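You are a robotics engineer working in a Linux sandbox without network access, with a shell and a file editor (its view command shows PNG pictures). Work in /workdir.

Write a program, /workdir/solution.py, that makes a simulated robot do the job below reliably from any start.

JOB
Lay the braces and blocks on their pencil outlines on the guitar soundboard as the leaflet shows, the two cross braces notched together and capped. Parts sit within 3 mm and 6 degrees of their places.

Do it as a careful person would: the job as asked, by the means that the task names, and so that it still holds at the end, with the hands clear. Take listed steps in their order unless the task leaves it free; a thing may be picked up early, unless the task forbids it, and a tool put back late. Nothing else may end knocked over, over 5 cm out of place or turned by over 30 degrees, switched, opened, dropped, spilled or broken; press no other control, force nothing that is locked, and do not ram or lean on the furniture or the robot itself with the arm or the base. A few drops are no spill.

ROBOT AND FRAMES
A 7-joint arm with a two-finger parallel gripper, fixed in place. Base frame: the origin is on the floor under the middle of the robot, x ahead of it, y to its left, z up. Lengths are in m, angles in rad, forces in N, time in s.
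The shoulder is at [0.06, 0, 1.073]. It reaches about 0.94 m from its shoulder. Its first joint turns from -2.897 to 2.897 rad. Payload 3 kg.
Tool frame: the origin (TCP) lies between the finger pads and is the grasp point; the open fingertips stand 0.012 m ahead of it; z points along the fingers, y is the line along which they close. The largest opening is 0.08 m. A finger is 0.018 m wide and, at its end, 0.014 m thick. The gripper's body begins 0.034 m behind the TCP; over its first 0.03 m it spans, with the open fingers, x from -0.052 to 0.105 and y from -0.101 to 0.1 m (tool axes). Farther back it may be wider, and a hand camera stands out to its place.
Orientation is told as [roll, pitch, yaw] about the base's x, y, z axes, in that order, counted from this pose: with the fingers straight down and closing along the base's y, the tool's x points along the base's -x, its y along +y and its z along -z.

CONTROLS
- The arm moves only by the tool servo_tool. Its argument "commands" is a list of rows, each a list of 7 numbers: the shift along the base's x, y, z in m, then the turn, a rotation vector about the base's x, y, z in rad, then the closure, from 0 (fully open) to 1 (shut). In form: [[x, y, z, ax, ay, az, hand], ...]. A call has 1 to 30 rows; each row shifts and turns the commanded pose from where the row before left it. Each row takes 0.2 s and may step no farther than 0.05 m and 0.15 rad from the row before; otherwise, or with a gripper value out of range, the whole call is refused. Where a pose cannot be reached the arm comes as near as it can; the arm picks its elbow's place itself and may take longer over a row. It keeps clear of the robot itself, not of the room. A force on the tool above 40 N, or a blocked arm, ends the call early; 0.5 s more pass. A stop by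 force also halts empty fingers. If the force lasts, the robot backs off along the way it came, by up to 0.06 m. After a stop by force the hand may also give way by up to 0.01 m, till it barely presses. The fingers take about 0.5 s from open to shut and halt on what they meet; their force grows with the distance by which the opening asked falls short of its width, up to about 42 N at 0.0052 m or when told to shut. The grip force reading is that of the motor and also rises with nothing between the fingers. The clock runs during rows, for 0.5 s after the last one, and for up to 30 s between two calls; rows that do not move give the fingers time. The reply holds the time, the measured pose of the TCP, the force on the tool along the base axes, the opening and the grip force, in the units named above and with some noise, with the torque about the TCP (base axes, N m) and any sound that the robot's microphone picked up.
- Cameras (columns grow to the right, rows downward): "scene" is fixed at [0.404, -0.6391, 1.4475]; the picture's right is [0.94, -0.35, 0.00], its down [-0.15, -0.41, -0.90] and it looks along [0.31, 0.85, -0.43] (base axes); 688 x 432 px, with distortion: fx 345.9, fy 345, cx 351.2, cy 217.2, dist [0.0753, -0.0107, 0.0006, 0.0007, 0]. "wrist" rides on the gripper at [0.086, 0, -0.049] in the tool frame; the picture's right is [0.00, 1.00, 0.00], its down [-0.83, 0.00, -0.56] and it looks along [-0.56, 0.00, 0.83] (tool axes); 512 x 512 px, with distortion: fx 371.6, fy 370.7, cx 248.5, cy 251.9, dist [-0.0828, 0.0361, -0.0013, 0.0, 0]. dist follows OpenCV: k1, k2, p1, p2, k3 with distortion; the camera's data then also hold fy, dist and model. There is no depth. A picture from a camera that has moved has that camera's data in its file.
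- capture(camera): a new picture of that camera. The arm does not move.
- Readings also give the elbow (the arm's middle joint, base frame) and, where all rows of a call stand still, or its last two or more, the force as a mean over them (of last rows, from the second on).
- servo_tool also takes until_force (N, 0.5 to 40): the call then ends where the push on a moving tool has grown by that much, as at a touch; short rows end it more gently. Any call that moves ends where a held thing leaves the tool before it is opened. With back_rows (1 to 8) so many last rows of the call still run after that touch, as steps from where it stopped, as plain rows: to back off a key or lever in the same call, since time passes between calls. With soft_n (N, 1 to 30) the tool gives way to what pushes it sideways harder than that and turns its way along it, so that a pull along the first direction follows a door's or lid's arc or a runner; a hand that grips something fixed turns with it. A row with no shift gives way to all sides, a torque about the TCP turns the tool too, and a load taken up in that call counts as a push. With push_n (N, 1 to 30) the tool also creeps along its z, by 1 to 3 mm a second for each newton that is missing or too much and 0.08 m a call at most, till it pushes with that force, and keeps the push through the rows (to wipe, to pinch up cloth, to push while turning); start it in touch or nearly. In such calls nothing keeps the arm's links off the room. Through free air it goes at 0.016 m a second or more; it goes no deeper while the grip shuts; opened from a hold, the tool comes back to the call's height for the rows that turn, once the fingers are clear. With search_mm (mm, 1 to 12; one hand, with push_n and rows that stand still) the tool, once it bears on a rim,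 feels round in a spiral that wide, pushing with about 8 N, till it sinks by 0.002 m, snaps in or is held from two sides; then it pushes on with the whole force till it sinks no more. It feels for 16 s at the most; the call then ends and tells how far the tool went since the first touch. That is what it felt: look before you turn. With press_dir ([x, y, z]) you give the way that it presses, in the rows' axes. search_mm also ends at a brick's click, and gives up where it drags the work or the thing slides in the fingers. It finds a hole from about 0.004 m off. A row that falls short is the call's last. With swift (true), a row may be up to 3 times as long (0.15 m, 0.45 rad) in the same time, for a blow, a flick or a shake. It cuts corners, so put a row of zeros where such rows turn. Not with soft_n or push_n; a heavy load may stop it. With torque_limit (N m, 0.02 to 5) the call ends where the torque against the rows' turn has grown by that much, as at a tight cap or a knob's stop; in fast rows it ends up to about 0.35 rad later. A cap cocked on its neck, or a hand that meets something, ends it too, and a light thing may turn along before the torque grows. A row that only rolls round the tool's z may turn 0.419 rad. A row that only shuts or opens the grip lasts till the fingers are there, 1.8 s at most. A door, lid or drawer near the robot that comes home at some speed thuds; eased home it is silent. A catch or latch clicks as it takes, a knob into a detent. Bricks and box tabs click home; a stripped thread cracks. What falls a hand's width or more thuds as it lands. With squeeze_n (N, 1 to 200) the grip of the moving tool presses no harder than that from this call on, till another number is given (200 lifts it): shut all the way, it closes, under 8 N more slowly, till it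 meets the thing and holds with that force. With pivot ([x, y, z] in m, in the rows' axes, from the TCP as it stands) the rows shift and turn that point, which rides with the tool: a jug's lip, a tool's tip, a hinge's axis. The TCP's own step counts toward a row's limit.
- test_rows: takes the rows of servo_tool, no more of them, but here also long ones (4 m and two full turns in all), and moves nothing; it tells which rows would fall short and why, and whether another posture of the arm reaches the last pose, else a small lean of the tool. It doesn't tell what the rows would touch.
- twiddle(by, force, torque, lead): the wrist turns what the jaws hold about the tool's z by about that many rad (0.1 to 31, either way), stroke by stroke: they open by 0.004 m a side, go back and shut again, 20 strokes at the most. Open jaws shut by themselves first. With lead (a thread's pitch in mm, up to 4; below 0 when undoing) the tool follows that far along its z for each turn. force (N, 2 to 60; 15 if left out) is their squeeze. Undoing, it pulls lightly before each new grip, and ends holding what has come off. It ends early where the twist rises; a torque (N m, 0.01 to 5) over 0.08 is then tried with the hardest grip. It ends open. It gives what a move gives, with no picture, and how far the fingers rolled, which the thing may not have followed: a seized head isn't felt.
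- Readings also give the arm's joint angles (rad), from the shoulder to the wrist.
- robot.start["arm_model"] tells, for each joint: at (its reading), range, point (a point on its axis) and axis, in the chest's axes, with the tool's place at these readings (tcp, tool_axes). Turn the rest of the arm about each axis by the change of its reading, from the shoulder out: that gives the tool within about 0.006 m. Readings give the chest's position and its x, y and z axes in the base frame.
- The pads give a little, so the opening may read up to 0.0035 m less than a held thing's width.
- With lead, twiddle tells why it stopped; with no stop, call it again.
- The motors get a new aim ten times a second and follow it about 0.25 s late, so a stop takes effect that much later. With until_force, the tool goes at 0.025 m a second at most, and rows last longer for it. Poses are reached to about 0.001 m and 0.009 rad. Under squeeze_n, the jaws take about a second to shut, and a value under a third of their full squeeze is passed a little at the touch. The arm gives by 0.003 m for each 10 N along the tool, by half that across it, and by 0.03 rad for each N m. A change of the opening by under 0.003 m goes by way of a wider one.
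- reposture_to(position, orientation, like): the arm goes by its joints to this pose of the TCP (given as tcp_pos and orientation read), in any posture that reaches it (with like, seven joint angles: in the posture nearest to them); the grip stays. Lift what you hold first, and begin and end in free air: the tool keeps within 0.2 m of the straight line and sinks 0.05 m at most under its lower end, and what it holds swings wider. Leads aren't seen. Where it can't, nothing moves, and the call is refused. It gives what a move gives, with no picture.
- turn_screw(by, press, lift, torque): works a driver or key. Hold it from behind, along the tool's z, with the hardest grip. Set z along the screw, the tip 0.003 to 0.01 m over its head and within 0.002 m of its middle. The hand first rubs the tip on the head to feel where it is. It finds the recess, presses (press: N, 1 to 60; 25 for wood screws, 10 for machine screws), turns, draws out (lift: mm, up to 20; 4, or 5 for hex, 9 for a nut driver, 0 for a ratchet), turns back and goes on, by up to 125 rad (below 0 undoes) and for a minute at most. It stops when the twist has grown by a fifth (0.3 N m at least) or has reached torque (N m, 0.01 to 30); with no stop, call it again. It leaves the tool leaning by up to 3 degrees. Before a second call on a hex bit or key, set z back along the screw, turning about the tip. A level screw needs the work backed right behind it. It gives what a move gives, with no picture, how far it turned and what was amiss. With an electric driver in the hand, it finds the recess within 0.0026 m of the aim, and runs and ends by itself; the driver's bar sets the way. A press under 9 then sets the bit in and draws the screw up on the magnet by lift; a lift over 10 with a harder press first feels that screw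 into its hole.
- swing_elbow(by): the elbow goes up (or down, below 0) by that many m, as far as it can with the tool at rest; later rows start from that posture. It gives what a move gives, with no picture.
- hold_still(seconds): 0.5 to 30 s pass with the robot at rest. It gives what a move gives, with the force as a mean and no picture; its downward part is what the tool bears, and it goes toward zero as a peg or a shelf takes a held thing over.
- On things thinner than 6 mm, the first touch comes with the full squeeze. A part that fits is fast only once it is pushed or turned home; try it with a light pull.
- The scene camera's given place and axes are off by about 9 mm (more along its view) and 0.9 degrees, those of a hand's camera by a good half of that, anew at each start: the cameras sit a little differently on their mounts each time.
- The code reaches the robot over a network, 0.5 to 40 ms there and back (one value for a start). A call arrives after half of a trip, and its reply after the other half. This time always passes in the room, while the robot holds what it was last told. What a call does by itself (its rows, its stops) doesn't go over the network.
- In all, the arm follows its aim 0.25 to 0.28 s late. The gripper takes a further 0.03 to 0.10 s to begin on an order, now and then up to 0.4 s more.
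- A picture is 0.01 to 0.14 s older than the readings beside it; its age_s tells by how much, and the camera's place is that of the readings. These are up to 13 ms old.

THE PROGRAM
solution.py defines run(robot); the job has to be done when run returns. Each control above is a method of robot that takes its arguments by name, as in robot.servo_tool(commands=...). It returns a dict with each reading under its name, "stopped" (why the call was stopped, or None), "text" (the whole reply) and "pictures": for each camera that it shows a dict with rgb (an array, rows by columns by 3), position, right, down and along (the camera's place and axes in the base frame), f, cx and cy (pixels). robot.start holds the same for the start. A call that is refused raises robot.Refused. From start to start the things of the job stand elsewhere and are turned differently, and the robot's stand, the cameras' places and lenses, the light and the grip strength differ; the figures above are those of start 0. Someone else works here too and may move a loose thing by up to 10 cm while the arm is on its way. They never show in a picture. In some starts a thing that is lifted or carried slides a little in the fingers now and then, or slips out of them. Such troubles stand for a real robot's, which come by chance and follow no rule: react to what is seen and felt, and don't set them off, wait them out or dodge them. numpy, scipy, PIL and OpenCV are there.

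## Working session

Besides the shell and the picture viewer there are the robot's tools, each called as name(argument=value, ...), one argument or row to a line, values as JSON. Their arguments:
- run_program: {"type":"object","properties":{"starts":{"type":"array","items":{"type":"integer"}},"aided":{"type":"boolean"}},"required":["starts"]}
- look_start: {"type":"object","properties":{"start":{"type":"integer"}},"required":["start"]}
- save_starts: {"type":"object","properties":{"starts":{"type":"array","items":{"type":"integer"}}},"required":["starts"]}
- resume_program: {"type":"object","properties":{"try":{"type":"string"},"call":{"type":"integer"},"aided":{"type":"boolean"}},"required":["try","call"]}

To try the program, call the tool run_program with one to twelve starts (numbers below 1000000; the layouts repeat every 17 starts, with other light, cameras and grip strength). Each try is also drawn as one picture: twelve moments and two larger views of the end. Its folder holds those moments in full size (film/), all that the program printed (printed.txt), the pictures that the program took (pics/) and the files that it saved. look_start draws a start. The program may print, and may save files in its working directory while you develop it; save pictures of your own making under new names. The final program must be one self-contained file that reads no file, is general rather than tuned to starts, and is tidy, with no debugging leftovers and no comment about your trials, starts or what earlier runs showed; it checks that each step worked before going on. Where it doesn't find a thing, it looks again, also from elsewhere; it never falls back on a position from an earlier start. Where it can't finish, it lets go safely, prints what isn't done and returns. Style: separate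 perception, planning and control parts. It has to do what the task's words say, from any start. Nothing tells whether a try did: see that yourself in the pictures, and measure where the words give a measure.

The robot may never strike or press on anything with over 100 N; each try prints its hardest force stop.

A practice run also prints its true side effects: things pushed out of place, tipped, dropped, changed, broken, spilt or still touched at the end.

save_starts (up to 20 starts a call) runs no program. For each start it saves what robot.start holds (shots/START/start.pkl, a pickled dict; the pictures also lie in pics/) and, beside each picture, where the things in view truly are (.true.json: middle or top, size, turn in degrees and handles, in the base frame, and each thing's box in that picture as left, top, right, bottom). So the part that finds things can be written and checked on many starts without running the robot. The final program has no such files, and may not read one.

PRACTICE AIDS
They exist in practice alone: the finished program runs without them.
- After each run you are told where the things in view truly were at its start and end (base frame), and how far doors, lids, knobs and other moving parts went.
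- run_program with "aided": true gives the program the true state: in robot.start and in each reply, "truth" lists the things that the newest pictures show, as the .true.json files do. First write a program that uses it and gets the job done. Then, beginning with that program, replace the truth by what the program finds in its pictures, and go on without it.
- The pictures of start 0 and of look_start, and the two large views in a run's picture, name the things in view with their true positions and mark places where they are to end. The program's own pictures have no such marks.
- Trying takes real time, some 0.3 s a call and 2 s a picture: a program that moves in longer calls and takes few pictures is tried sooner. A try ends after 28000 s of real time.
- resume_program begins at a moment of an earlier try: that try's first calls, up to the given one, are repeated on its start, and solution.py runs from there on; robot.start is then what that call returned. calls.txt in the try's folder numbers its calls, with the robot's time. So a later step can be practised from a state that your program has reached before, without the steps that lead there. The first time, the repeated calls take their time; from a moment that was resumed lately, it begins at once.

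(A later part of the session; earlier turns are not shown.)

```bash
cd /workdir && cat src/00_head.py src/10_drawing.py src/20_camera.py
```

```text
"""Lay the braces and blocks on their pencil outlines on a guitar soundboard.

The program has four parts: the job's drawing, perception, planning and control; the
job at the end strings them together in the leaflet's order.  Lengths are in m and angles
in rad unless a table says otherwise.  Poses are 4 x 4 matrices in the robot's base frame.
The board frame has its origin on the soundboard's face where the cross braces meet,
y toward the neck and z up.
"""
import functools
import itertools
from dataclasses import dataclass, replace

import cv2
import numpy as np
from scipy import ndimage
from scipy.spatial.transform import Rotation

MM = 0.001
UP = np.array([0.0, 0.0, 1.0])


class Trouble(Exception):
    """A step didn't go as planned."""


class FellShort(Trouble):
    """The arm didn't get to a pose."""


class Dropped(Trouble):
    """A part has slipped out of the fingers."""


# ======================================================================================
# Geometry
# ======================================================================================

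def frame(position=(0, 0, 0), axes=None):
    pose = np.eye(4)
    pose[:3, 3] = position
    if axes is not None:
        pose[:3, :3] = axes
    return pose


def shift(x=0.0, y=0.0, z=0.0):
    return frame((x, y, z))


def turn(x=0.0, y=0.0, z=0.0):
    """The pose that turns by this rotation vector."""
    return frame(axes=cv2.Rodrigues(np.array([x, y, z], float))[0])


def twist(step):
    """The pose for a shift and a rotation vector, given as six numbers."""
    return shift(*step[:3]) @ turn(*step[3:6])


def inverse(pose):
    return frame(-pose[:3, :3].T @ pose[:3, 3], pose[:3, :3].T)


def apply(pose, points):
    return np.asarray(points, float) @ pose[:3, :3].T + pose[:3, 3]


def rotation_vector(axes):
    return Rotation.from_matrix(axes[:3, :3]).as_rotvec()


def wrap(angle):
    return (angle + np.pi) % (2 * np.pi) - np.pi


def unit(vectors):
    return vectors / np.maximum(np.linalg.norm(vectors, axis=-1, keepdims=True), 1e-12)


def at_height(points, z):
    points = np.asarray(points, float)
    return np.concatenate([points, np.full(points.shape[:-1] + (1,), z)], axis=-1)


def rectangle(length, width, x=0.0, y=0.0):
    return np.array([(1, 1), (-1, 1), (-1, -1), (1, -1)]) * (length / 2, width / 2) + (x, y)


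def circle(radius, x=0.0, y=0.0):
    angles = np.linspace(0, 2 * np.pi, 32, endpoint=False)
    return np.c_[x + radius * np.cos(angles), y + radius * np.sin(angles)]


def placed_outline(pose, polygon):
    return apply(pose, at_height(polygon, 0))[:, :2]


def along_outline(polygon, spacing):
    """Evenly spaced points on a closed polygon, and its direction at each."""
    points, directions = [], []
    for a, b in zip(polygon, np.roll(polygon, -1, axis=0)):
        count = max(1, int(np.linalg.norm(b - a) / spacing))
        points.append(a + np.outer((np.arange(count) + 0.5) / count, b - a))
        directions.append(np.tile(unit(b - a), (count, 1)))
    return np.vstack(points), np.vstack(directions)


def encloses(polygon, points):
    """Which of the points (x, y) lie inside the polygon."""
    spokes = (polygon - points[..., None, :]) @ (1, 1j) + 1e-9 * (1 + 1j)
    return np.abs(np.angle(np.roll(spokes, -1, axis=-1) / spokes).sum(axis=-1)) > np.pi


def fill(image, polygon, value):
    """Paint a polygon that is given in (column, row) pixels."""
    corners = np.round(np.clip(polygon, -1e5, 1e5) * 16).astype(np.int32)
    cv2.fillPoly(image, [corners], value, shift=4)


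def robust_fit(residuals, guess, prior, scale, rounds=4):
    """Gauss-Newton with Cauchy weights; prior is each number's spread about zero."""
    values = np.array(guess, float)
    for _ in range(rounds):
        errors = residuals(values)
        slopes = np.array([(residuals(values + 1e-6 * e) - errors) / 1e-6
                           for e in np.eye(len(values))]).T
        spread = max(scale, 2 * np.median(np.abs(errors)))
        weights = 1 / (spread ** 2 + errors ** 2)
        stiffness = 1 / np.square(prior)
        values -= np.linalg.solve(slopes.T @ (slopes * weights[:, None]) + np.diag(stiffness),
                                  slopes.T @ (weights * errors) + stiffness * values)
    return values


# ======================================================================================
# The job's drawing: the parts, their places and the things that they lie among
# ======================================================================================

QUARTER_TURNS = sorted(np.round(Rotation.create_group("O").as_matrix()), key=lambda m: (-m[2, 2], -m[0, 0]))


class Shape:
    """A part's body: a side profile (x, z, in mm) of one width, or a flat plan (x, y).

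    Its origin is in the middle of the face that goes on the soundboard.  Twins are the turns
    that leave the body as it is; stances are its poses at rest on the plane z = 0 with the
    long side along x, the upright one first.
    """

    def __init__(self, name, wood, profile, depth, flat=False):
        self.name, self.wood = name, wood
        self.tone = "spruce" if wood == "spruce" else "dark"
        profile = np.array(profile, float) * MM
        depth *= MM
        count = len(profile)
        if flat:
            ends = [at_height(profile, z) for z in (0, depth)]
        else:
            ends = [at_height(profile, y)[:, [0, 2, 1]] for y in (depth / 2, -depth / 2)]
        self.corners = np.vstack(ends)
        self.size = np.ptp(self.corners, axis=0)
        self.middle = np.array([0, 0, self.size[2] / 2])
        ring = list(range(count))
        self.faces = [ring[::-1], [count + i for i in ring]]
        self.faces += [[i, (i + 1) % count, (i + 1) % count + count, i + count] for i in ring]
        self.normals = unit(np.array([
            np.cross(self.corners[f], np.roll(self.corners[f], -1, axis=0)).sum(axis=0)
            for f in self.faces]))
        self.footprint = profile if flat else rectangle(*self.size[:2])
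        sides = {edge: number for number, face in enumerate(self.faces)
                 for edge in zip(face, np.roll(face, -1))}
        self.edges = np.array([(*edge, number, sides[edge[::-1]]) for edge, number in sides.items()])
        self.twins = [twin for twin in (self.turned(axes) for axes in QUARTER_TURNS)
                      if self.distance(twin, np.eye(4)) < 0.1 * MM]
        self.stances = [np.eye(4)]
        for axes in QUARTER_TURNS:
            spans = np.abs(axes) @ self.size
            stance = shift(z=spans[2] / 2) @ frame(axes=axes) @ shift(*-self.middle)
            if (spans[0] >= spans[1] and spans[2] < 5 * spans[1]
                    and all(self.distance(stance, other) > 0.1 * MM for other in self.stances)):
                self.stances.append(stance)

    @functools.cache
    def skin(self, spacing):
        """Points all over the body's surface."""
        points = []
        for face, normal in zip(self.faces, self.normals):
            corners = self.corners[face]
            along = unit(corners[1] - corners[0])
            axes = frame(corners[0], np.array([along, np.cross(normal, along), normal]).T)
            outline = apply(inverse(axes), corners)[:, :2]
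            grid = Grid(axes, *zip(outline.min(axis=0), outline.max(axis=0)), spacing)
            points += [grid.points()[encloses(outline, grid.local(*np.indices(grid.shape)))],
                       along_outline(corners, spacing)[0], corners]
        return np.vstack(points)

    def turned(self, axes):
        return shift(*self.middle) @ frame(axes=axes) @ shift(*-self.middle)

    def distance(self, pose, other):
        """How far the body's corners in one pose are from the nearest ones in the other."""
        gaps = apply(pose, self.corners)[:, None] - apply(other, self.corners)
        return np.linalg.norm(gaps, axis=2).min(axis=1).max()


def box(name, wood, length, width, height):
    return Shape(name, wood, rectangle(length, height, y=height / 2), width)


def tapered(name, length, width, height):
    end, shoulder = length / 2, 0.3 * length
    return Shape(name, "spruce", [(-end, 0), (end, 0), (end, 2.5), (shoulder, height),
                                  (-shoulder, height), (-end, 2.5)], width)


def cross_brace(name, notch_up, only_notch=False):
    near, far = NOTCH_AT / MM - 4.2, NOTCH_AT / MM + 4.2
    under = [] if notch_up else [(near, 0), (near, 7.7), (far, 7.7), (far, 0)]
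    over = [(far, 15), (far, 7.3), (near, 7.3), (near, 15)] if notch_up else []
    if only_notch:
        return Shape(name, "spruce", [(near - 3, 0), *under, (far + 3, 0), (far + 3, 15), *over, (near - 3, 15)], 7)
    return Shape(name, "spruce", [(-150, 0), *under, (150, 0), (150, 2.5), (87, 12.8), (52, 9.8),
                                  (10, 15), *over, (-60, 15), (-113, 12.5), (-150, 2.5)], 7)


NOTCH_AT = -28 * MM
PLATE = Shape("bridge plate", "rosewood", [(-69, -16), (69, -16), (33.8, 16), (-33.8, 16)], 4, True)
FLAT = box("wide flat brace", "spruce", 168, 16, 5)
STRIP = box("soundhole strip", "spruce", 46, 10, 6)
SHORT = box("short soundhole block", "spruce", 24, 7, 9)
LOWER = cross_brace("lower cross brace", notch_up=True)
UPPER = cross_brace("upper cross brace", notch_up=False)
CAP = box("lap cap", "rosewood", 36, 7, 5)
THICK = tapered("thick upper bar", 194, 10, 16)
TONE = tapered("long tone bar", 204, 6, 12)
FINGER = tapered("finger brace", 50, 6, 10)
NECK = box("neck block", "mahogany", 52, 28, 56)
TAIL = box("tail block", "mahogany", 56, 16, 56)
BLOCKS = (NECK, TAIL)
ON_THE_LAP = (UPPER, CAP)
LOOKALIKES = [(THICK, TONE), (FINGER, STRIP)]
NOTCHES = {LOWER: cross_brace("notch", True, only_notch=True), UPPER: cross_brace("notch", False, only_notch=True)}
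RISERS = {shape: box("riser", "walnut", 0.55 * shape.size[0] / MM, 11, 8) for shape in (PLATE, FLAT, STRIP, CAP)}

# In the leaflet's order: shape, x, y, z in mm and turn in degrees, in the board frame.
PLACES = [(shape, shift(x * MM, y * MM, z * MM) @ turn(z=np.radians(angle)))
          for shape, x, y, z, angle in [
    (FLAT, 0, 146, 0, 0), (PLATE, 0, -54, 0, 0),
    (SHORT, 0, 25.6, 0, 0), (STRIP, 52, 90, 0, 90), (STRIP, -52, 90, 0, 90),
    (LOWER, 20.81, -18.74, 0, -42),
    (UPPER, -20.81, -18.74, 0, -138),
    (CAP, 0, 0, 15, -42),
    (THICK, 0, 123, 0, 0),
    (TONE, 11, -114.9, 0, -12.3), (TONE, -17, -148, 0, -15),
    (FINGER, 98, -46.5, 0, 48), (FINGER, 66.85, -18.35, 0, 48),
    (FINGER, -66.85, -18.35, 0, -48), (FINGER, -98, -46.5, 0, -48),
    (NECK, 0, 174, 0, 0), (TAIL, 0, -195, 0, 0)]]

HALF_SOUNDBOARD = np.array([
    (0, -209), (53, -205), (74, -200), (99, -190), (120, -175), (132, -160), (142, -140),
    (146, -115), (145, -90), (137, -60), (124, -30), (106, 0), (98, 20), (95, 40), (98, 60),
    (107, 90), (112, 115), (109, 140), (103, 160), (91, 175), (77, 185), (57, 190)]) * MM
SOUNDBOARD = np.vstack([HALF_SOUNDBOARD, [(0, 0.1925)], HALF_SOUNDBOARD[:0:-1] * (-1, 1)])
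SOUNDHOLE = circle(0.0385, y=0.070)
WORKBOARD = rectangle(0.315, 0.442, y=-0.009)
CLAMPS = [circle(0.012, side * x, y) for side in (1, -1) for x, y in ((0.1165, 0.14), (0.1105, -0.191))]
BENCH_FRONT = -0.204
MAT_SIZE = np.array([0.329, 0.199])
LEAFLET_WIDTH, LEAFLET_DEPTH, LEAFLET_HEIGHT, LEAFLET_SLOPE = 0.415, 0.3, 0.29, 1.8

# Heights over the soundboard's face, and that face's usual height as a first guess.
BENCH_Z, MAT_Z, RISER_Z, WORKBOARD_Z, CLAMP_Z, TRAY_Z = -0.024, -0.012, -0.004, -0.003, 0.007, 0.011
LAP_Z = 0.015
USUAL_HEIGHT = 0.76

# The robot: tool axes with the fingers down, the hand camera's usual seat, and the shoulder.
FINGERS_DOWN = frame(axes=np.diag([-1.0, 1.0, -1.0]))
CAMERA_SEAT = shift(0.086, 0, -0.049) @ turn(y=-0.598) @ turn(z=np.pi / 2)
SHOULDER = np.array([0.06, 0.0, 1.073])
FINGERTIP, FULL_OPENING = 0.012, 0.08


# ======================================================================================
# Perception: cameras, and where the soundboard lies
# ======================================================================================

class View:
    """One picture and the camera's pose; the hand camera's follows from the tool's pose."""

    def __init__(self, picture, tool=None, opening=None):
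        self.rgb, self.tool, self.opening = picture["rgb"], tool, opening
        axes = np.array([picture["right"], picture["down"], picture["along"]]).T
        self.pose = frame(picture["position"], axes) if tool is None else tool @ CAMERA_SEAT
        self.focal = np.array([picture["f"], picture.get("fy", picture["f"])])
        self.centre = np.array([picture["cx"], picture["cy"]])
        self.lens = np.array(picture.get("dist", np.zeros(5)), float)
        self.matrix = np.vstack([np.c_[np.diag(self.focal), self.centre], (0, 0, 1)])
        self.clear = np.ones(self.rgb.shape[:2], np.uint8)
        self.smooth, self.masks = cv2.GaussianBlur(np.float32(self.rgb), (0, 0), 0.6), {}
        if tool is not None:
            self.mask_fingers()

    def project(self, points, pose=None):
        """Pixels (column, row) of these points; what the lens can't see goes far outside."""
        pose = self.pose if pose is None else pose
        local = (np.asarray(points, float) - pose[:3, 3]) @ pose[:3, :3]
        depth = np.maximum(local[..., 2], 1e-3)
        x, y = local[..., 0] / depth, local[..., 1] / depth
        r2 = np.minimum(x * x + y * y, 2.0)
        k1, k2, p1, p2, k3 = self.lens
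        radial = 1 + r2 * (k1 + r2 * (k2 + r2 * k3))
        near = r2 < 2.0
        return np.stack([x * radial + near * (2 * p1 * x * y + p2 * (r2 + 2 * x * x)),
                         y * radial + near * (p1 * (r2 + 2 * y * y) + 2 * p2 * x * y)],
                        axis=-1) * self.focal + self.centre

    def mask_fingers(self):
        for side in (1, -1):
            inner = self.opening / 2 - 0.0005
            sections = ((0.013, 0, 0.0155), (-0.012, 0, 0.017), (-0.045, 0.002, 0.03))
            for pair in zip(sections, sections[1:]):
                corners = [(x, side * (inner + y), z) for z, *ys in pair for y in ys
                           for x in (-0.0115, 0.0115)]
                pixels = self.project(apply(self.tool, corners)).astype(np.float32)
                fill(self.clear, cv2.convexHull(pixels)[:, 0], 0)

    def shows(self, pixels):
        return sample(self.clear, pixels, cv2.INTER_NEAREST, cv2.BORDER_CONSTANT) > 0

    def brightness(self):
        return np.log(self.smooth.sum(axis=2) + 10)

    def sort_colours(self, reference):
        """Soft masks of the materials, by their colours beside that of the soundboard."""
        red, green, blue = np.moveaxis(np.log((self.smooth + 3) / (reference + 3), dtype=np.float32), 2, 0)
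        redness, warmth = red - green, green - blue
        felt = ramp(redness, -0.25, -0.4) * ramp(warmth, -0.25, -0.15)
        pale = (np.abs(redness) < 0.05) & (np.abs(warmth) < 0.06) & (green > -0.7)
        backdrop = np.zeros_like(felt)
        for patch in hulls(opened(felt > 0.5, 3), 1500) + hulls(opened(pale, 9), 1500):
            fill(backdrop, patch, 1)
        reddish = ramp(redness - np.minimum(0.7 * warmth + 0.13, 0.28), -0.01, 0.07) * ramp(redness, -0.02, 0.04)
        greyish = backdrop * ramp(redness, -0.38, -0.2) * ramp(warmth + 0.15 * redness, -0.06, -0.11)
        not_red, not_yellow = (1 - widened(opened(vivid & (green > -2.4), 2), 9)
                               for vivid in (redness > 0.68, warmth + 0.3 * green > 0.62))
        spruce = (ramp(warmth + 0.25 * np.minimum(green + 0.35, 0), 0.13, 0.23) * ramp(redness, -0.2, -0.05)
                  * ramp(redness - 0.2 * warmth, 0.24, 0.18) * ramp(green, -2.2, -1.8) * not_yellow)
        dark = (np.maximum(reddish, greyish) * not_red * ramp(green, -0.25, -0.4)
                * ramp(green, -2.8, -2.4) * ramp(warmth, -0.35, -0.28))
        fringe = widened(opened(dark > 0.7, 3), 7) * widened(felt, 7) * (1 - felt) * (1 - spruce) * (green < -0.8)
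        self.masks = {"spruce": spruce, "dark": np.maximum(dark, fringe), "felt": felt,
                      "yellow": ramp(warmth, 0.25, 0.35) * ramp(redness, -0.1, 0),
                      "paper": ramp(green, -0.25, -0.1) * ramp(warmth, -0.06, -0.11)}


def widened(mask, cells):
    return cv2.dilate(mask, np.ones((cells, cells), np.uint8))


def opened(mask, cells):
    kernel = cv2.getStructuringElement(cv2.MORPH_ELLIPSE, (cells, cells))
    return cv2.morphologyEx(mask.astype(np.uint8), cv2.MORPH_OPEN, kernel)


def hulls(mask, least_area):
    """The convex outlines (column, row) of a mask's patches, the largest first."""
    contours = cv2.findContours(mask.astype(np.uint8), cv2.RETR_EXTERNAL, cv2.CHAIN_APPROX_SIMPLE)[0]
    outlines = sorted(map(cv2.convexHull, contours), key=cv2.contourArea, reverse=True)
    return [outline[:, 0] for outline in outlines if cv2.contourArea(outline) > least_area]


def ramp(values, zero, one):
    return np.clip((values - zero) / (one - zero), 0, 1)


def sample(image, pixels, method=cv2.INTER_LINEAR, border=cv2.BORDER_REPLICATE):
    """The image's values at an array of (column, row) positions."""
    shape = pixels.shape[:-1]
    if not pixels.size:
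        return np.zeros(shape + image.shape[2:], image.dtype)
    grid = np.clip(pixels, -1e4, 1e4).astype(np.float32).reshape(shape[0], -1, 2)
    return cv2.remap(image, grid, None, method, borderMode=border).reshape(shape + image.shape[2:])


class Grid:
    """Square cells over a patch of a horizontal frame; rows go with x and columns with y."""

    def __init__(self, pose, x_range, y_range, cell):
        self.pose, self.cell = pose, cell
        self.origin = np.array([x_range[0], y_range[0]])
        self.shape = tuple(int(round((high - low) / cell)) + 1 for low, high in (x_range, y_range))

    def local(self, rows, columns):
        return np.stack([rows, columns], axis=-1) * self.cell + self.origin

    def points(self, z=0.0):
        return apply(self.pose, at_height(self.local(*np.indices(self.shape)), z))

    def pixels(self, local):
        return ((np.asarray(local)[..., :2] - self.origin) / self.cell)[..., ::-1]

    def patches(self, mask, least_area):
        return [self.local(hull[:, 1], hull[:, 0]) for hull in hulls(mask, least_area / self.cell ** 2)]

    def paint(self, image, polygon, value):
        fill(image, self.pixels(polygon), value)


def match_soundboard(view, around, reach, angles, cell):
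    """Best (score, board pose) for the pale guitar shape on its dark workboard."""
    patch = Grid(np.eye(4), *zip(WORKBOARD.min(axis=0), WORKBOARD.max(axis=0)), cell)
    template = np.zeros(patch.shape, np.float32)
    patch.paint(template, SOUNDBOARD, 1)
    patch.paint(template, SOUNDHOLE, 0)
    green = np.log(view.smooth[..., 1] + 10)
    best = (-1.0, around)
    for angle in angles:
        grid = Grid(around @ turn(z=angle), *zip(WORKBOARD.min(axis=0) - reach,
                                                 WORKBOARD.max(axis=0) + reach), cell)
        pixels = view.project(grid.points())
        image = np.where(view.shows(pixels), sample(green, pixels), np.median(green))
        scores = cv2.matchTemplate(image.astype(np.float32), template, cv2.TM_CCOEFF_NORMED)
        scores[cv2.matchTemplate(image.astype(np.float32), template - template.mean(),
                                 cv2.TM_CCORR) < 0.05 * template.size] = -1
        row, column = np.unravel_index(scores.argmax(), scores.shape)
        if scores[row, column] > best[0]:
            best = (scores[row, column], grid.pose @ shift(row * cell - reach, column * cell - reach))
    return best


def find_soundboard(view, around, reach):
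    _, rough = match_soundboard(view, around, reach, np.radians(np.arange(0, 360, 10)), 0.008)
    return match_soundboard(view, rough, 0.016, np.radians(np.arange(-8, 8.1, 1)), 0.002)


def peak_offsets(response):
    """Per row: the index of the greatest value, refined by a parabola, and whether it is inside."""
    top = response.argmax(axis=1)
    inside = (top > 0) & (top < response.shape[1] - 1)
    top = np.clip(top, 1, response.shape[1] - 2)
    before, at, after = (response[np.arange(len(top)), top + i] for i in (-1, 0, 1))
    return top + np.clip((before - after) / (2 * (before + after - 2 * at) - 1e-9), -1, 1), inside


def find_marks(view, board, polygons, reach, pencil):
    """Find pencil lines, or edges that are bright on their left, near where they should be.

    Gives their points in the board frame, the pixels found and the directions across.
    """
    points, directions = (at_height(np.vstack(a), 0) for a in
                          zip(*(along_outline(p, 0.008) for p in polygons)))
    pixels = view.project(apply(board, points))
    along = unit(view.project(apply(board, points + MM * directions)) - pixels)
    across = along[:, ::-1] * (-1, 1)
    steps = np.arange(-reach - 2, reach + 2.01, 0.25)
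    line = pixels[:, None] + across[:, None] * steps[:, None]
    brightness = view.brightness()
    values = np.mean([sample(brightness, line + along[:, None] * t, cv2.INTER_CUBIC)
                      for t in (-1.5, 0, 1.5)], axis=0)
    if pencil:
        response, least = (values[:, :-16] + values[:, 16:]) / 2 - values[:, 8:-8], 0.05
    else:
        response, least = values[:, :-16] - values[:, 16:], 0.45
    index, inside = peak_offsets(response)
    good = inside & (response.max(axis=1) > least) & view.shows(line).all(axis=1)
    return points[good], (pixels + across * (index * 0.25 - reach)[:, None])[good], across[good]


def sight_board(view, board):
    """The board's pose as this one view has it, from its rim and pencil lines; None if unclear."""
    rim = [SOUNDBOARD, SOUNDHOLE[::-1]]
    outlines = [placed_outline(place, shape.footprint) for shape, place in PLACES if shape is not CAP]
    for polygons, reach, slack in ((rim, 24, 0.003), (rim, 8, 0.01), (outlines, 3, 0.05), (outlines, 1.5, 0.05)):
        points, found, across = find_marks(view, board, polygons, reach, polygons is outlines)
        if len(points) < (30 if polygons is rim else 150):
            return None

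        def residuals(step):
            return ((view.project(apply(board @ twist(step), points)) - found) * across).sum(axis=1)

        step = robust_fit(residuals, np.zeros(6), [0.02, 0.02, 0.02, slack, slack, 0.05], 0.3)
        error, board = np.median(np.abs(residuals(step))), board @ twist(step)
    return board if error < 0.3 else None


class Calibration:
    """The hand camera's true seat and the board's pose, from the pencil drawing in several views."""

    def __init__(self, views, board):
        self.seat, self.board = CAMERA_SEAT, board
        for _ in range(2):
            sightings = []
            for view in views:
                view.pose = view.tool @ self.seat
                seen = sight_board(view, self.board)
                if seen is not None:
                    sightings.append((view.tool, inverse(seen) @ view.pose))
            if len(sightings) < 4:
                raise Trouble("the soundboard's pencil lines aren't in view")

            def poses(values):
                return CAMERA_SEAT @ twist(values[:6]), board @ shift(*values[6:9]) @ turn(z=values[9])

            def residuals(values):
                seat, trial = poses(values)
                slips = [inverse(tool) @ trial @ camera @ inverse(seat) for tool, camera in sightings]
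                return np.concatenate([np.r_[slip[:3, 3], 0.2 * rotation_vector(slip)] for slip in slips])

            self.seat, self.board = poses(robust_fit(residuals, np.zeros(10), [0.05] * 10, 0.5 * MM, rounds=6))
        face = Grid(self.board, (-0.08, 0.08), (-0.17, 0), 0.004).points().reshape(-1, 3)
        self.colour = np.median(np.vstack([sample(v.smooth, v.project(face))[v.shows(v.project(face))]
                                           for v in views]), axis=0)

    def correct(self, view):
        view.pose = view.tool @ self.seat
        view.sort_colours(self.colour)
        return view
```

```bash
cd /workdir && cat src/30_parts.py src/40_bench.py
```

```text
# ======================================================================================
# Perception: the parts
# ======================================================================================

@dataclass(eq=False)
class Part:
    shape: Shape
    pose: np.ndarray
    fit: float = 0.0        # how well the pictures bear out its outline, from 0 to 1
    seen: float = 0.0       # how many whole outlines' worth the pictures show
    sure: bool = False      # whether close views have told it from the shapes that look like it

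    @property
    def middle(self):
        return apply(self.pose, self.shape.middle)

    @property
    def corners(self):
        return apply(self.pose, self.shape.corners)

    @property
    def level(self):
        """A frame in the part's middle, with z up and x along its longest level side."""
        spans = self.pose[:2, :3] * self.shape.size
        x, y = spans[:, np.linalg.norm(spans, axis=0).argmax()]
        return shift(*self.middle) @ turn(z=np.arctan2(y, x))

    @property
    def stance(self):
        """The number of the stance that it is nearest to; 0 is upright."""
        return int(np.argmax([max(round((self.pose @ twin @ inverse(stance))[2, 2], 6) for twin in self.shape.twins)
                              for stance in self.shape.stances]))

    def ray_depths(self, eye, points, margin):
        """Where the rays from eye meet the part's box (1 at the points); inf where they miss."""
        start = apply(inverse(self.pose), eye) - self.shape.middle
        steps = (points - eye) @ self.pose[:3, :3] + 1e-12
        half = np.sign(steps) * (self.shape.size / 2 + margin)
        entry, leave = ((-half - start) / steps).max(axis=1), ((half - start) / steps).min(axis=1)
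        return np.where(entry < leave, entry, np.inf)

    def silhouette(self, view, image, value):
        pixels = view.project(self.corners)
        if np.abs(pixels - view.centre).max() < 1.3 * view.focal[0]:
            for face in self.shape.faces:
                fill(image, pixels[face], value)


def visible_edges(part, view, others, spacing):
    """Sample the edges of the part's faces that look toward the camera.

    Gives points, their pixels, the outward directions in the picture, whether each is on
    the outline or a crease, and how many pixels of plain face lie beside it.
    """
    shape, eye, corners = part.shape, view.pose[:3, 3], part.corners
    normals = shape.normals @ part.pose[:3, :3].T
    anchors = corners[[face[0] for face in shape.faces]]
    facing = (normals * unit(eye - anchors)).sum(axis=1)
    first, second, own, beside = shape.edges.T
    crease = facing[beside] > 0
    keep = (facing[own] > 0) & ~(crease & ((own > beside) | ((normals[own] * normals[beside]).sum(axis=1) > 0.5)))
    lengths = np.linalg.norm(corners[second] - corners[first], axis=1)
    counts = keep * np.ceil(lengths / spacing).astype(int)
    edge = np.repeat(np.arange(len(counts)), counts)
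    share = (np.arange(len(edge)) - np.repeat(np.cumsum(counts) - counts, counts) + 1) / (counts[edge] + 1)
    along = (corners[second] - corners[first])[edge]
    points, along = corners[first][edge] + share[:, None] * along, unit(along)
    pixels = view.project(points)
    outward = unit(view.project(points + 0.1 * MM * along) - pixels)[:, ::-1] * (-1, 1)
    room = np.full(len(edge), np.inf)
    for faces, counted in ((own[edge], True), (beside[edge], crease[edge])):
        inward = np.cross(normals[faces], along)
        depth = np.abs(inward @ part.pose[:3, :3]) @ shape.size
        width = np.abs(((view.project(points + 0.1 * MM * inward) - pixels) * outward).sum(axis=1))
        room = np.where(counted, np.minimum(room, width * depth / (0.1 * MM)), room)
    good = view.shows(pixels + 3 * outward) & view.shows(pixels - 3 * outward)
    for other in others:
        depths = other.ray_depths(eye, points, 0.7 * MM)
        good &= depths > (1e6 if other.shape.tone == shape.tone else 0.99)
    return points[good], pixels[good], outward[good], ~crease[edge][good], room[good]


def measure_edges(part, view, others, reach, sharp):
    """Search the picture across the part's edges.

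    Gives the points, how far out each edge was found (pixels, nan where not) and the pixels
    per metre of motion.  The plain search follows the wood's colour; the sharp one finds the
    steepest step, also along creases.
    """
    spacing = float(np.clip(part.shape.size[0] / 40, 1.2 * MM, 3 * MM))
    points, pixels, outward, outline, room = visible_edges(part, view, others, spacing)
    keep = room > 3 if sharp else outline
    points, pixels, outward, outline = points[keep], pixels[keep], outward[keep], outline[keep]
    if not len(points):
        return points, np.zeros(0), points
    steps = np.arange(-reach - 2.5, reach + 2.6, 0.5)
    line = pixels[:, None] + outward[:, None] * steps[:, None]
    wood = ndimage.uniform_filter1d(sample(view.masks[part.shape.tone], line), 3, axis=1)
    response = wood[:, 2:-8] - wood[:, 8:-2]
    least = 0.3
    if sharp:
        colours = sample(view.smooth, line, cv2.INTER_CUBIC)
        steepness = np.linalg.norm(colours[:, 4:-6] - colours[:, 6:-4], axis=2)
        gate = np.where(outline, response.max(axis=1) > least, True)
        response = steepness * gate[:, None] * np.where(outline[:, None], np.clip(response / least, 0, 1), 1)
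        least = 5.0
    else:
        response = response * (1 - 0.3 * np.abs(steps[5:-5]) / reach)
    index, inside = peak_offsets(response)
    offsets = np.where(inside & (response.max(axis=1) > least), index * 0.5 - reach, np.nan)
    slopes = np.stack([((view.project(points + 0.1 * MM * axis) - pixels) * outward).sum(axis=1)
                       for axis in np.eye(3)], axis=1) / (0.1 * MM)
    return points, offsets, slopes


FREE = np.array([0.02, 0.02, 0.02, 0.3, 0.3, 0.3])
NO_ROLL = FREE * (1, 1, 1, 1e-4, 1, 1)
RESTING = FREE * (1, 1, 1e-4, 1e-4, 1e-4, 1)


def fit_part(part, views, others, slack, reaches, sharp=False, axes=None):
    """Move the part till its edges lie on those in the pictures.

    slack tells how freely it shifts along and turns about the axes (its level frame by
    default); reaches are the search distances in pixels, one for each round.
    """
    part = Part(part.shape, part.pose)
    others = [o for o in others if np.linalg.norm(o.middle - part.middle)
              < (o.shape.size[0] + part.shape.size[0]) / 2 + 0.07]
    views = [v for v in views if v.shows(v.project(np.vstack([part.corners, part.middle]))).any()]
    pivot = part.level if axes is None else axes
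    start, values = part.pose, np.zeros(7)
    stiffness = 1 / np.square(np.r_[slack, 0.05])
    for reach in reaches:
        found = [measure_edges(part, view, others, reach, sharp) for view in views]
        if not sum(np.isfinite(offsets).sum() for _, offsets, _ in found) > 8:
            return part
        points, offsets, slopes = (np.concatenate(a) for a in zip(*found))
        good = np.isfinite(offsets)
        points, offsets = apply(inverse(pivot), points[good]), offsets[good]
        slopes = slopes[good] @ pivot[:3, :3]
        slopes = np.c_[slopes, np.cross(points - values[:3], slopes), np.ones(len(points))]
        step = -values * (np.arange(7) == 6)
        for spread in np.maximum(np.array([0.6, 0.3, 0.15]) * reach, 0.35 if sharp else 0.7):
            errors = offsets - values[6] - slopes @ step
            weights = 1 / (spread ** 2 + errors ** 2)
            step += np.linalg.solve(slopes.T @ (slopes * weights[:, None]) + np.diag(stiffness),
                                    slopes.T @ (weights * errors) - stiffness * (values + step))
        values += step
        part.pose = pivot @ twist(values[:6]) @ inverse(pivot) @ start
    return judge(part, views, others)


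def judge(part, views, others):
    """Set how well the pictures bear out the part's outline, and how much of it they show."""
    offsets = np.concatenate([measure_edges(part, view, others, 4, False)[1] for view in views] + [[]])
    if len(offsets) > 8:
        swell = np.clip(np.median(np.nan_to_num(offsets)), -0.7, 0.7)
        part.fit = np.nan_to_num(np.exp(-np.square((offsets - swell) / 1.5))).mean()
        part.seen = len(offsets) * np.clip(part.shape.size[0] / 40, 1.2 * MM, 3 * MM) / (2 * part.shape.size[:2].sum())
    return part


def set_level(part, bench, within):
    """The part laid exactly flat on the surface under it; None if it is too far from that."""
    axes = part.pose[:3, :3]
    top = axes[:, np.abs(axes[2]).argmax()]
    pose = shift(*part.middle) @ turn(*np.cross(top * np.sign(top[2]), UP)) @ shift(*-part.middle) @ part.pose
    local = apply(inverse(bench.board) @ pose, part.shape.skin(0.005))
    surfaces = set(bench.ground_at(local).tolist())
    if part.shape in RISERS and np.isclose(max(surfaces), MAT_Z):
        surfaces.add(RISER_Z)
    if part.shape is CAP:
        surfaces.add(LAP_Z)
    drop = min((local[:, 2].min() - z for z in surfaces), key=abs)
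    if max(part.shape.distance(pose, part.pose), abs(drop)) > within:
        return None
    return Part(part.shape, shift(z=-drop) @ pose, part.fit, part.seen)


def crispness(part, views, others):
    """How closely the steepest steps in the pictures follow the part's edges, from 0 to 1."""
    offsets = np.concatenate([measure_edges(part, view, others, 2.5, True)[1] for view in views] + [[]])
    return np.nan_to_num(np.exp(-np.square(offsets + 0.3))).sum() / max(len(offsets), 20)


def slid_into_place(part, views, others):
    """The part, shifted along its length if its wood is plainly seen to lie farther along."""
    length, step = part.shape.size[0], 2 * MM
    count = round(length / step)
    spine = apply(part.pose, np.outer(np.arange(3 * count + 1) * step - 1.5 * length, (1, 0, 0)) + (0, 0, 1.5 * MM))
    votes = np.zeros(len(spine))
    for view in views:
        pixels = view.project(spine)
        shown = view.shows(pixels)
        for other in others:
            shown &= other.ray_depths(view.pose[:3, 3], spine, MM) > (1e6 if other.shape.tone == part.shape.tone else 1)
        votes += shown * (2 * sample(view.masks[part.shape.tone], pixels) - 1)
    offsets = np.arange(-count, count + 1) * step
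    scores = np.convolve(np.clip(votes, -1, 1), np.ones(count + 1), "valid") * step - 0.02 * np.abs(offsets)
    if part.shape.tone != "spruce" or scores.max() < scores[count] + 0.008:
        return part
    return replace(part, pose=part.pose @ shift(offsets[scores.argmax()]))


def identify(part, views, others, bench):
    """Measure a part in close views, trying each stance of each shape that it may be taken for.

    The fit of the part that is returned is its crispness.
    """
    slack = FREE if part.shape in BLOCKS else NO_ROLL
    shapes = next((group for group in LOOKALIKES if part.shape in group and not part.sure), [part.shape])
    rough = slid_into_place(fit_part(part, views, others, slack, (14, 10, 6)), views, others)
    upright = min((rough.pose @ part.shape.turned(axes) for axes in QUARTER_TURNS),
                  key=lambda pose: np.abs(pose - rough.level)[:3, :3].sum())
    options = []
    for shape in shapes:
        for stance in shape.stances:
            guess = Part(shape, upright @ shift(*part.shape.middle) @ frame(axes=stance[:3, :3]) @ shift(*-shape.middle))
            guess = fit_part(guess, views, others, slack, (10, 6, 4))
            for start, freedom, favour in ((guess, FREE, 0), (set_level(guess, bench, 4.5 * MM), RESTING, 0.15)):
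                if start:
                    option = fit_part(start, views, others, freedom, (4, 3, 2, 1.5), sharp=True)
                    option.fit = crispness(option, views, others)
                    options.append((option.fit + favour, option))
    best = max(options, key=lambda option: option[0])[1]
    if best.shape in NOTCHES and not part.sure:
        best.shape = max(NOTCHES, key=lambda shape: crispness(Part(NOTCHES[shape], best.pose), views, others))
    return best


def overhead(views, grid, name, heights, known=()):
    """For each cell: the best share of views that show this colour at one height, and that height.

    What known parts hide counts for nothing; the share is nan where no view shows the cell.
    """
    layers = []
    for view in views:
        hidden = np.zeros_like(view.clear)
        for part in known:
            part.silhouette(view, hidden, 1)
        clear = view.clear * (1 - widened(hidden, 5))
        layer = np.dstack([view.masks[name] * clear, clear]).astype(np.float32)
        layers.append(cv2.undistort(layer, view.matrix, view.lens))
    best, height = np.full(grid.shape, -1, np.float32), np.zeros(grid.shape, np.float32)
    for z in heights:
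        cells = np.array([[0, grid.cell, grid.origin[0]], [grid.cell, 0, grid.origin[1]], [0, 0, z], [0, 0, 1]])
        total = sum(cv2.warpPerspective(layer, view.matrix @ (inverse(view.pose) @ grid.pose @ cells)[:3],
                                        grid.shape[::-1], flags=cv2.INTER_LINEAR | cv2.WARP_INVERSE_MAP)
                    for view, layer in zip(views, layers))
        share = np.where(total[..., 1] > 0.9, total[..., 0] / (total[..., 1] + 0.2), -1)
        height[share > best] = z
        best = np.maximum(best, share)
    return np.where(best < 0, np.nan, best), height


def longest_bar(points):
    """The points (x, y, z) that make the longest straight bar among these."""
    best = np.zeros(len(points), bool)
    for angle in np.radians(np.arange(0, 180, 1.5)):
        across = points[:, :2] @ (-np.sin(angle), np.cos(angle))
        counts, edges = np.histogram(across, np.arange(across.min(), across.max() + 0.004, 0.002))
        band = np.abs(across - edges[np.convolve(counts, np.ones(4))[2:len(counts) + 2].argmax()] - 0.002) < 0.01
        if band.sum() > best.sum():
            best = band
    return points[best]


def guesses(shape, points, ground, lenient):
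    """Poses in which this shape could be the blob of points (in the board frame)."""
    centre = points.mean(axis=0)
    x, y = np.linalg.eigh(np.cov(points[:, :2].T))[1][:, 1]
    axes = shift(*centre[:2]) @ turn(z=np.arctan2(y, x))
    local = apply(inverse(axes), points)
    low, high = local[:, 0].min(), local[:, 0].max()
    for stance in shape.stances:
        length, width, height = np.abs(stance[:3, :3]) @ shape.size
        spare, stance = high - low - length, shift(z=-height / 2) @ stance
        if shape in BLOCKS:
            if -0.02 < spare < 0.05:
                for angle in np.radians(np.arange(0, 180, 30)):
                    yield axes @ shift(z=ground(centre[:2]) + height / 2) @ turn(z=angle) @ stance
            continue
        if -0.012 < spare < 0.02:
            middles = [(low + high) / 2]
        elif lenient and spare > -0.6 * length:
            middles = [low + length / 2, high - length / 2]
        else:
            continue
        rise, level = np.polyfit(local[:, 0], local[:, 2], 1) if length > 0.1 else (0, centre[2])
        for middle, angle in itertools.product(middles, (0, np.pi) if shape is PLATE else (0,)):
            yield (axes @ shift(middle, 0, level + rise * middle) @ turn(y=-np.arctan(rise))
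                   @ turn(z=angle) @ stance)


def find_parts(views, bench, wanted, known, least=0.4):
    """Find as many of the wanted shapes as the views show, apart from the known parts."""
    wanted, found, grid = list(wanted), [], bench.search_grid
    for lenient in (False, True, True):
        options = []
        for tone in {shape.tone for shape in wanted}:
            share, height = overhead(views, grid, tone, np.arange(-0.021, 0.018, 0.003), known + found)
            wood = (share > 0.68) & bench.searched()
            bridged = cv2.morphologyEx(wood.astype(np.uint8), cv2.MORPH_CLOSE, np.ones((15, 15))) > 0
            labels, count = ndimage.label(wood | bridged & np.isnan(share), np.ones((3, 3)))
            for rows, columns in ndimage.value_indices(labels * wood, ignore_value=0).values():
                points = np.c_[grid.local(rows, columns), height[rows, columns]]
                if len(points) < 15:
                    continue
                points = longest_bar(points) if tone == "spruce" else points
                for shape in {shape for shape in wanted if shape.tone == tone}:
                    slack = FREE if shape in BLOCKS else NO_ROLL
                    for guess in guesses(shape, points, bench.ground_at, lenient):
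                        part = fit_part(Part(shape, grid.pose @ guess), views, known + found, slack, (10, 6, 4))
                        if part.fit > 0.33:
                            part = fit_part(part, views, known + found, slack, (4, 3, 2), sharp=True)
                            part.fit = crispness(part, views, known + found)
                            options.append(part)
        for part in sorted(options, key=lambda p: -p.fit):
            if (part.fit > least and part.seen > 0.6 and part.shape in wanted and bench.bears(part)
                    and not any(overlap(part, other) for other in known + found)):
                wanted.remove(part.shape)
                found.append(part)
    return found


def overlap(part, other):
    """Whether two parts claim the same room."""
    small, large = sorted((part, other), key=lambda p: p.shape.size.prod())
    spine = np.outer(np.linspace(-0.45, 0.45, 19), small.shape.size * (1, 0, 0)) + small.shape.middle
    local = apply(inverse(large.pose) @ small.pose, spine) - large.shape.middle
    return (np.abs(local) < large.shape.size / 2 + 0.001).all(axis=1).mean() > 0.3
# ======================================================================================
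# Perception: the bench that the parts lie on
# ======================================================================================

def enclosing_box(points):
    """The level pose and size of the smallest rectangle round these points, long side along x."""
    centre, size, angle = cv2.minAreaRect(np.float32(points / MM))
    return (shift(*np.array(centre) * MM) @ turn(z=np.radians(angle + 90 * (size[1] > size[0]))),
            np.sort(size)[::-1] * MM)


def find_leaflet(views, grid):
    """The middle of the leaflet's foot in the board frame, x toward its back; None if unseen."""
    paper = np.nan_to_num(overhead(views, grid, "paper", [BENCH_Z])[0])
    best, foot = 0.25, None
    for angle in np.radians(np.arange(-40, 40.1, 1)):
        turned = Grid(turn(z=angle), (0.05, 0.45), (-0.6, 0.6), 0.003)
        image = sample(paper, grid.pixels(turned.points()), border=cv2.BORDER_CONSTANT)
        band = cv2.blur(image, (round(LEAFLET_WIDTH / turned.cell), 3))
        scores = band[4:] - band[:-4]
        row, column = np.unravel_index(scores.argmax(), scores.shape)
        if scores[row, column] > best:
            best, foot = scores[row, column], turned.pose @ shift(*turned.local(row + 2, column))
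    return foot


class Bench:
    """Heights of all that stays put (mats, workboard, tray, leaflet), in the board frame."""

    def __init__(self, board, views=()):
        self.board = board
        self.grid = Grid(board, (-0.45, 0.6), (-0.9, 0.9), 0.001)
        self.search_grid = Grid(board, (BENCH_FRONT - 0.03, 0.42), (-0.78, 0.78), 0.0015)
        self.ground = np.full(self.grid.shape, BENCH_Z, np.float32)
        self.mats, self.risers = [], []
        for polygon, z in [(WORKBOARD, WORKBOARD_Z), (SOUNDBOARD, 0), (SOUNDHOLE, WORKBOARD_Z),
                           *((clamp, CLAMP_Z) for clamp in CLAMPS)]:
            self.grid.paint(self.ground, polygon, z)
        if views:
            self.add_mats(views)
            self.add_tray(views)
            self.add_leaflet(views)

    def add_mats(self, views):
        felt = overhead(views, self.search_grid, "felt", [MAT_Z])[0] > 0.5
        felt = cv2.morphologyEx(opened(felt, 5), cv2.MORPH_CLOSE, np.ones((19, 19)))
        self.mats = [enclosing_box(patch)[0] for patch in self.search_grid.patches(felt, 0.03)]
        for mat in self.mats:
            self.grid.paint(self.ground, placed_outline(mat, rectangle(*MAT_SIZE)), MAT_Z)

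    def add_tray(self, views):
        yellow = overhead(views, self.search_grid, "yellow", [TRAY_Z - 0.003])[0] > 0.6
        for patch in self.search_grid.patches(opened(yellow, 25), 0.005):
            pose, size = enclosing_box(patch)
            self.grid.paint(self.ground, placed_outline(pose, rectangle(*size + 0.004)), TRAY_Z)

    def add_leaflet(self, views):
        self.leaflet = find_leaflet(views, self.search_grid)
        if self.leaflet is not None:
            for back in np.arange(-0.004, LEAFLET_HEIGHT / LEAFLET_SLOPE, 0.002):
                slab = rectangle(LEAFLET_DEPTH - back, LEAFLET_WIDTH + 0.02, x=(LEAFLET_DEPTH + back) / 2)
                self.grid.paint(self.ground, placed_outline(self.leaflet, slab), BENCH_Z + LEAFLET_SLOPE * (back + 0.008))

    def add_riser(self, riser):
        if not any(overlap(riser, other) for other in self.risers):
            self.risers.append(riser)
            self.grid.paint(self.ground, placed_outline(inverse(self.board) @ riser.pose, riser.shape.footprint), RISER_Z)

    def note_riser_under(self, part):
        """Enter the block under a thin part that lies raised over a mat."""
        pose = inverse(self.board) @ part.pose
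        if part.shape in RISERS and pose[2, 2] > 0.999 and abs(pose[2, 3] - RISER_Z) < 0.5 * MM:
            self.add_riser(Part(RISERS[part.shape], part.pose @ shift(z=MAT_Z - RISER_Z)))

    def ground_at(self, local):
        return sample(self.ground, self.grid.pixels(np.atleast_2d(local)), cv2.INTER_NEAREST).squeeze()

    def bears(self, part):
        """Whether the part neither sinks into the bench nor floats far over it."""
        local = apply(inverse(self.board) @ part.pose, part.shape.skin(0.01))
        clearance = local[:, 2] - self.ground_at(local)
        return np.percentile(clearance, 5) > -0.006 and clearance.min() < 0.02

    def searched(self):
        """The cells of the search grid in which a part can lie."""
        cells = self.search_grid.local(*np.indices(self.search_grid.shape))
        return self.ground_at(cells) < TRAY_Z - MM
```

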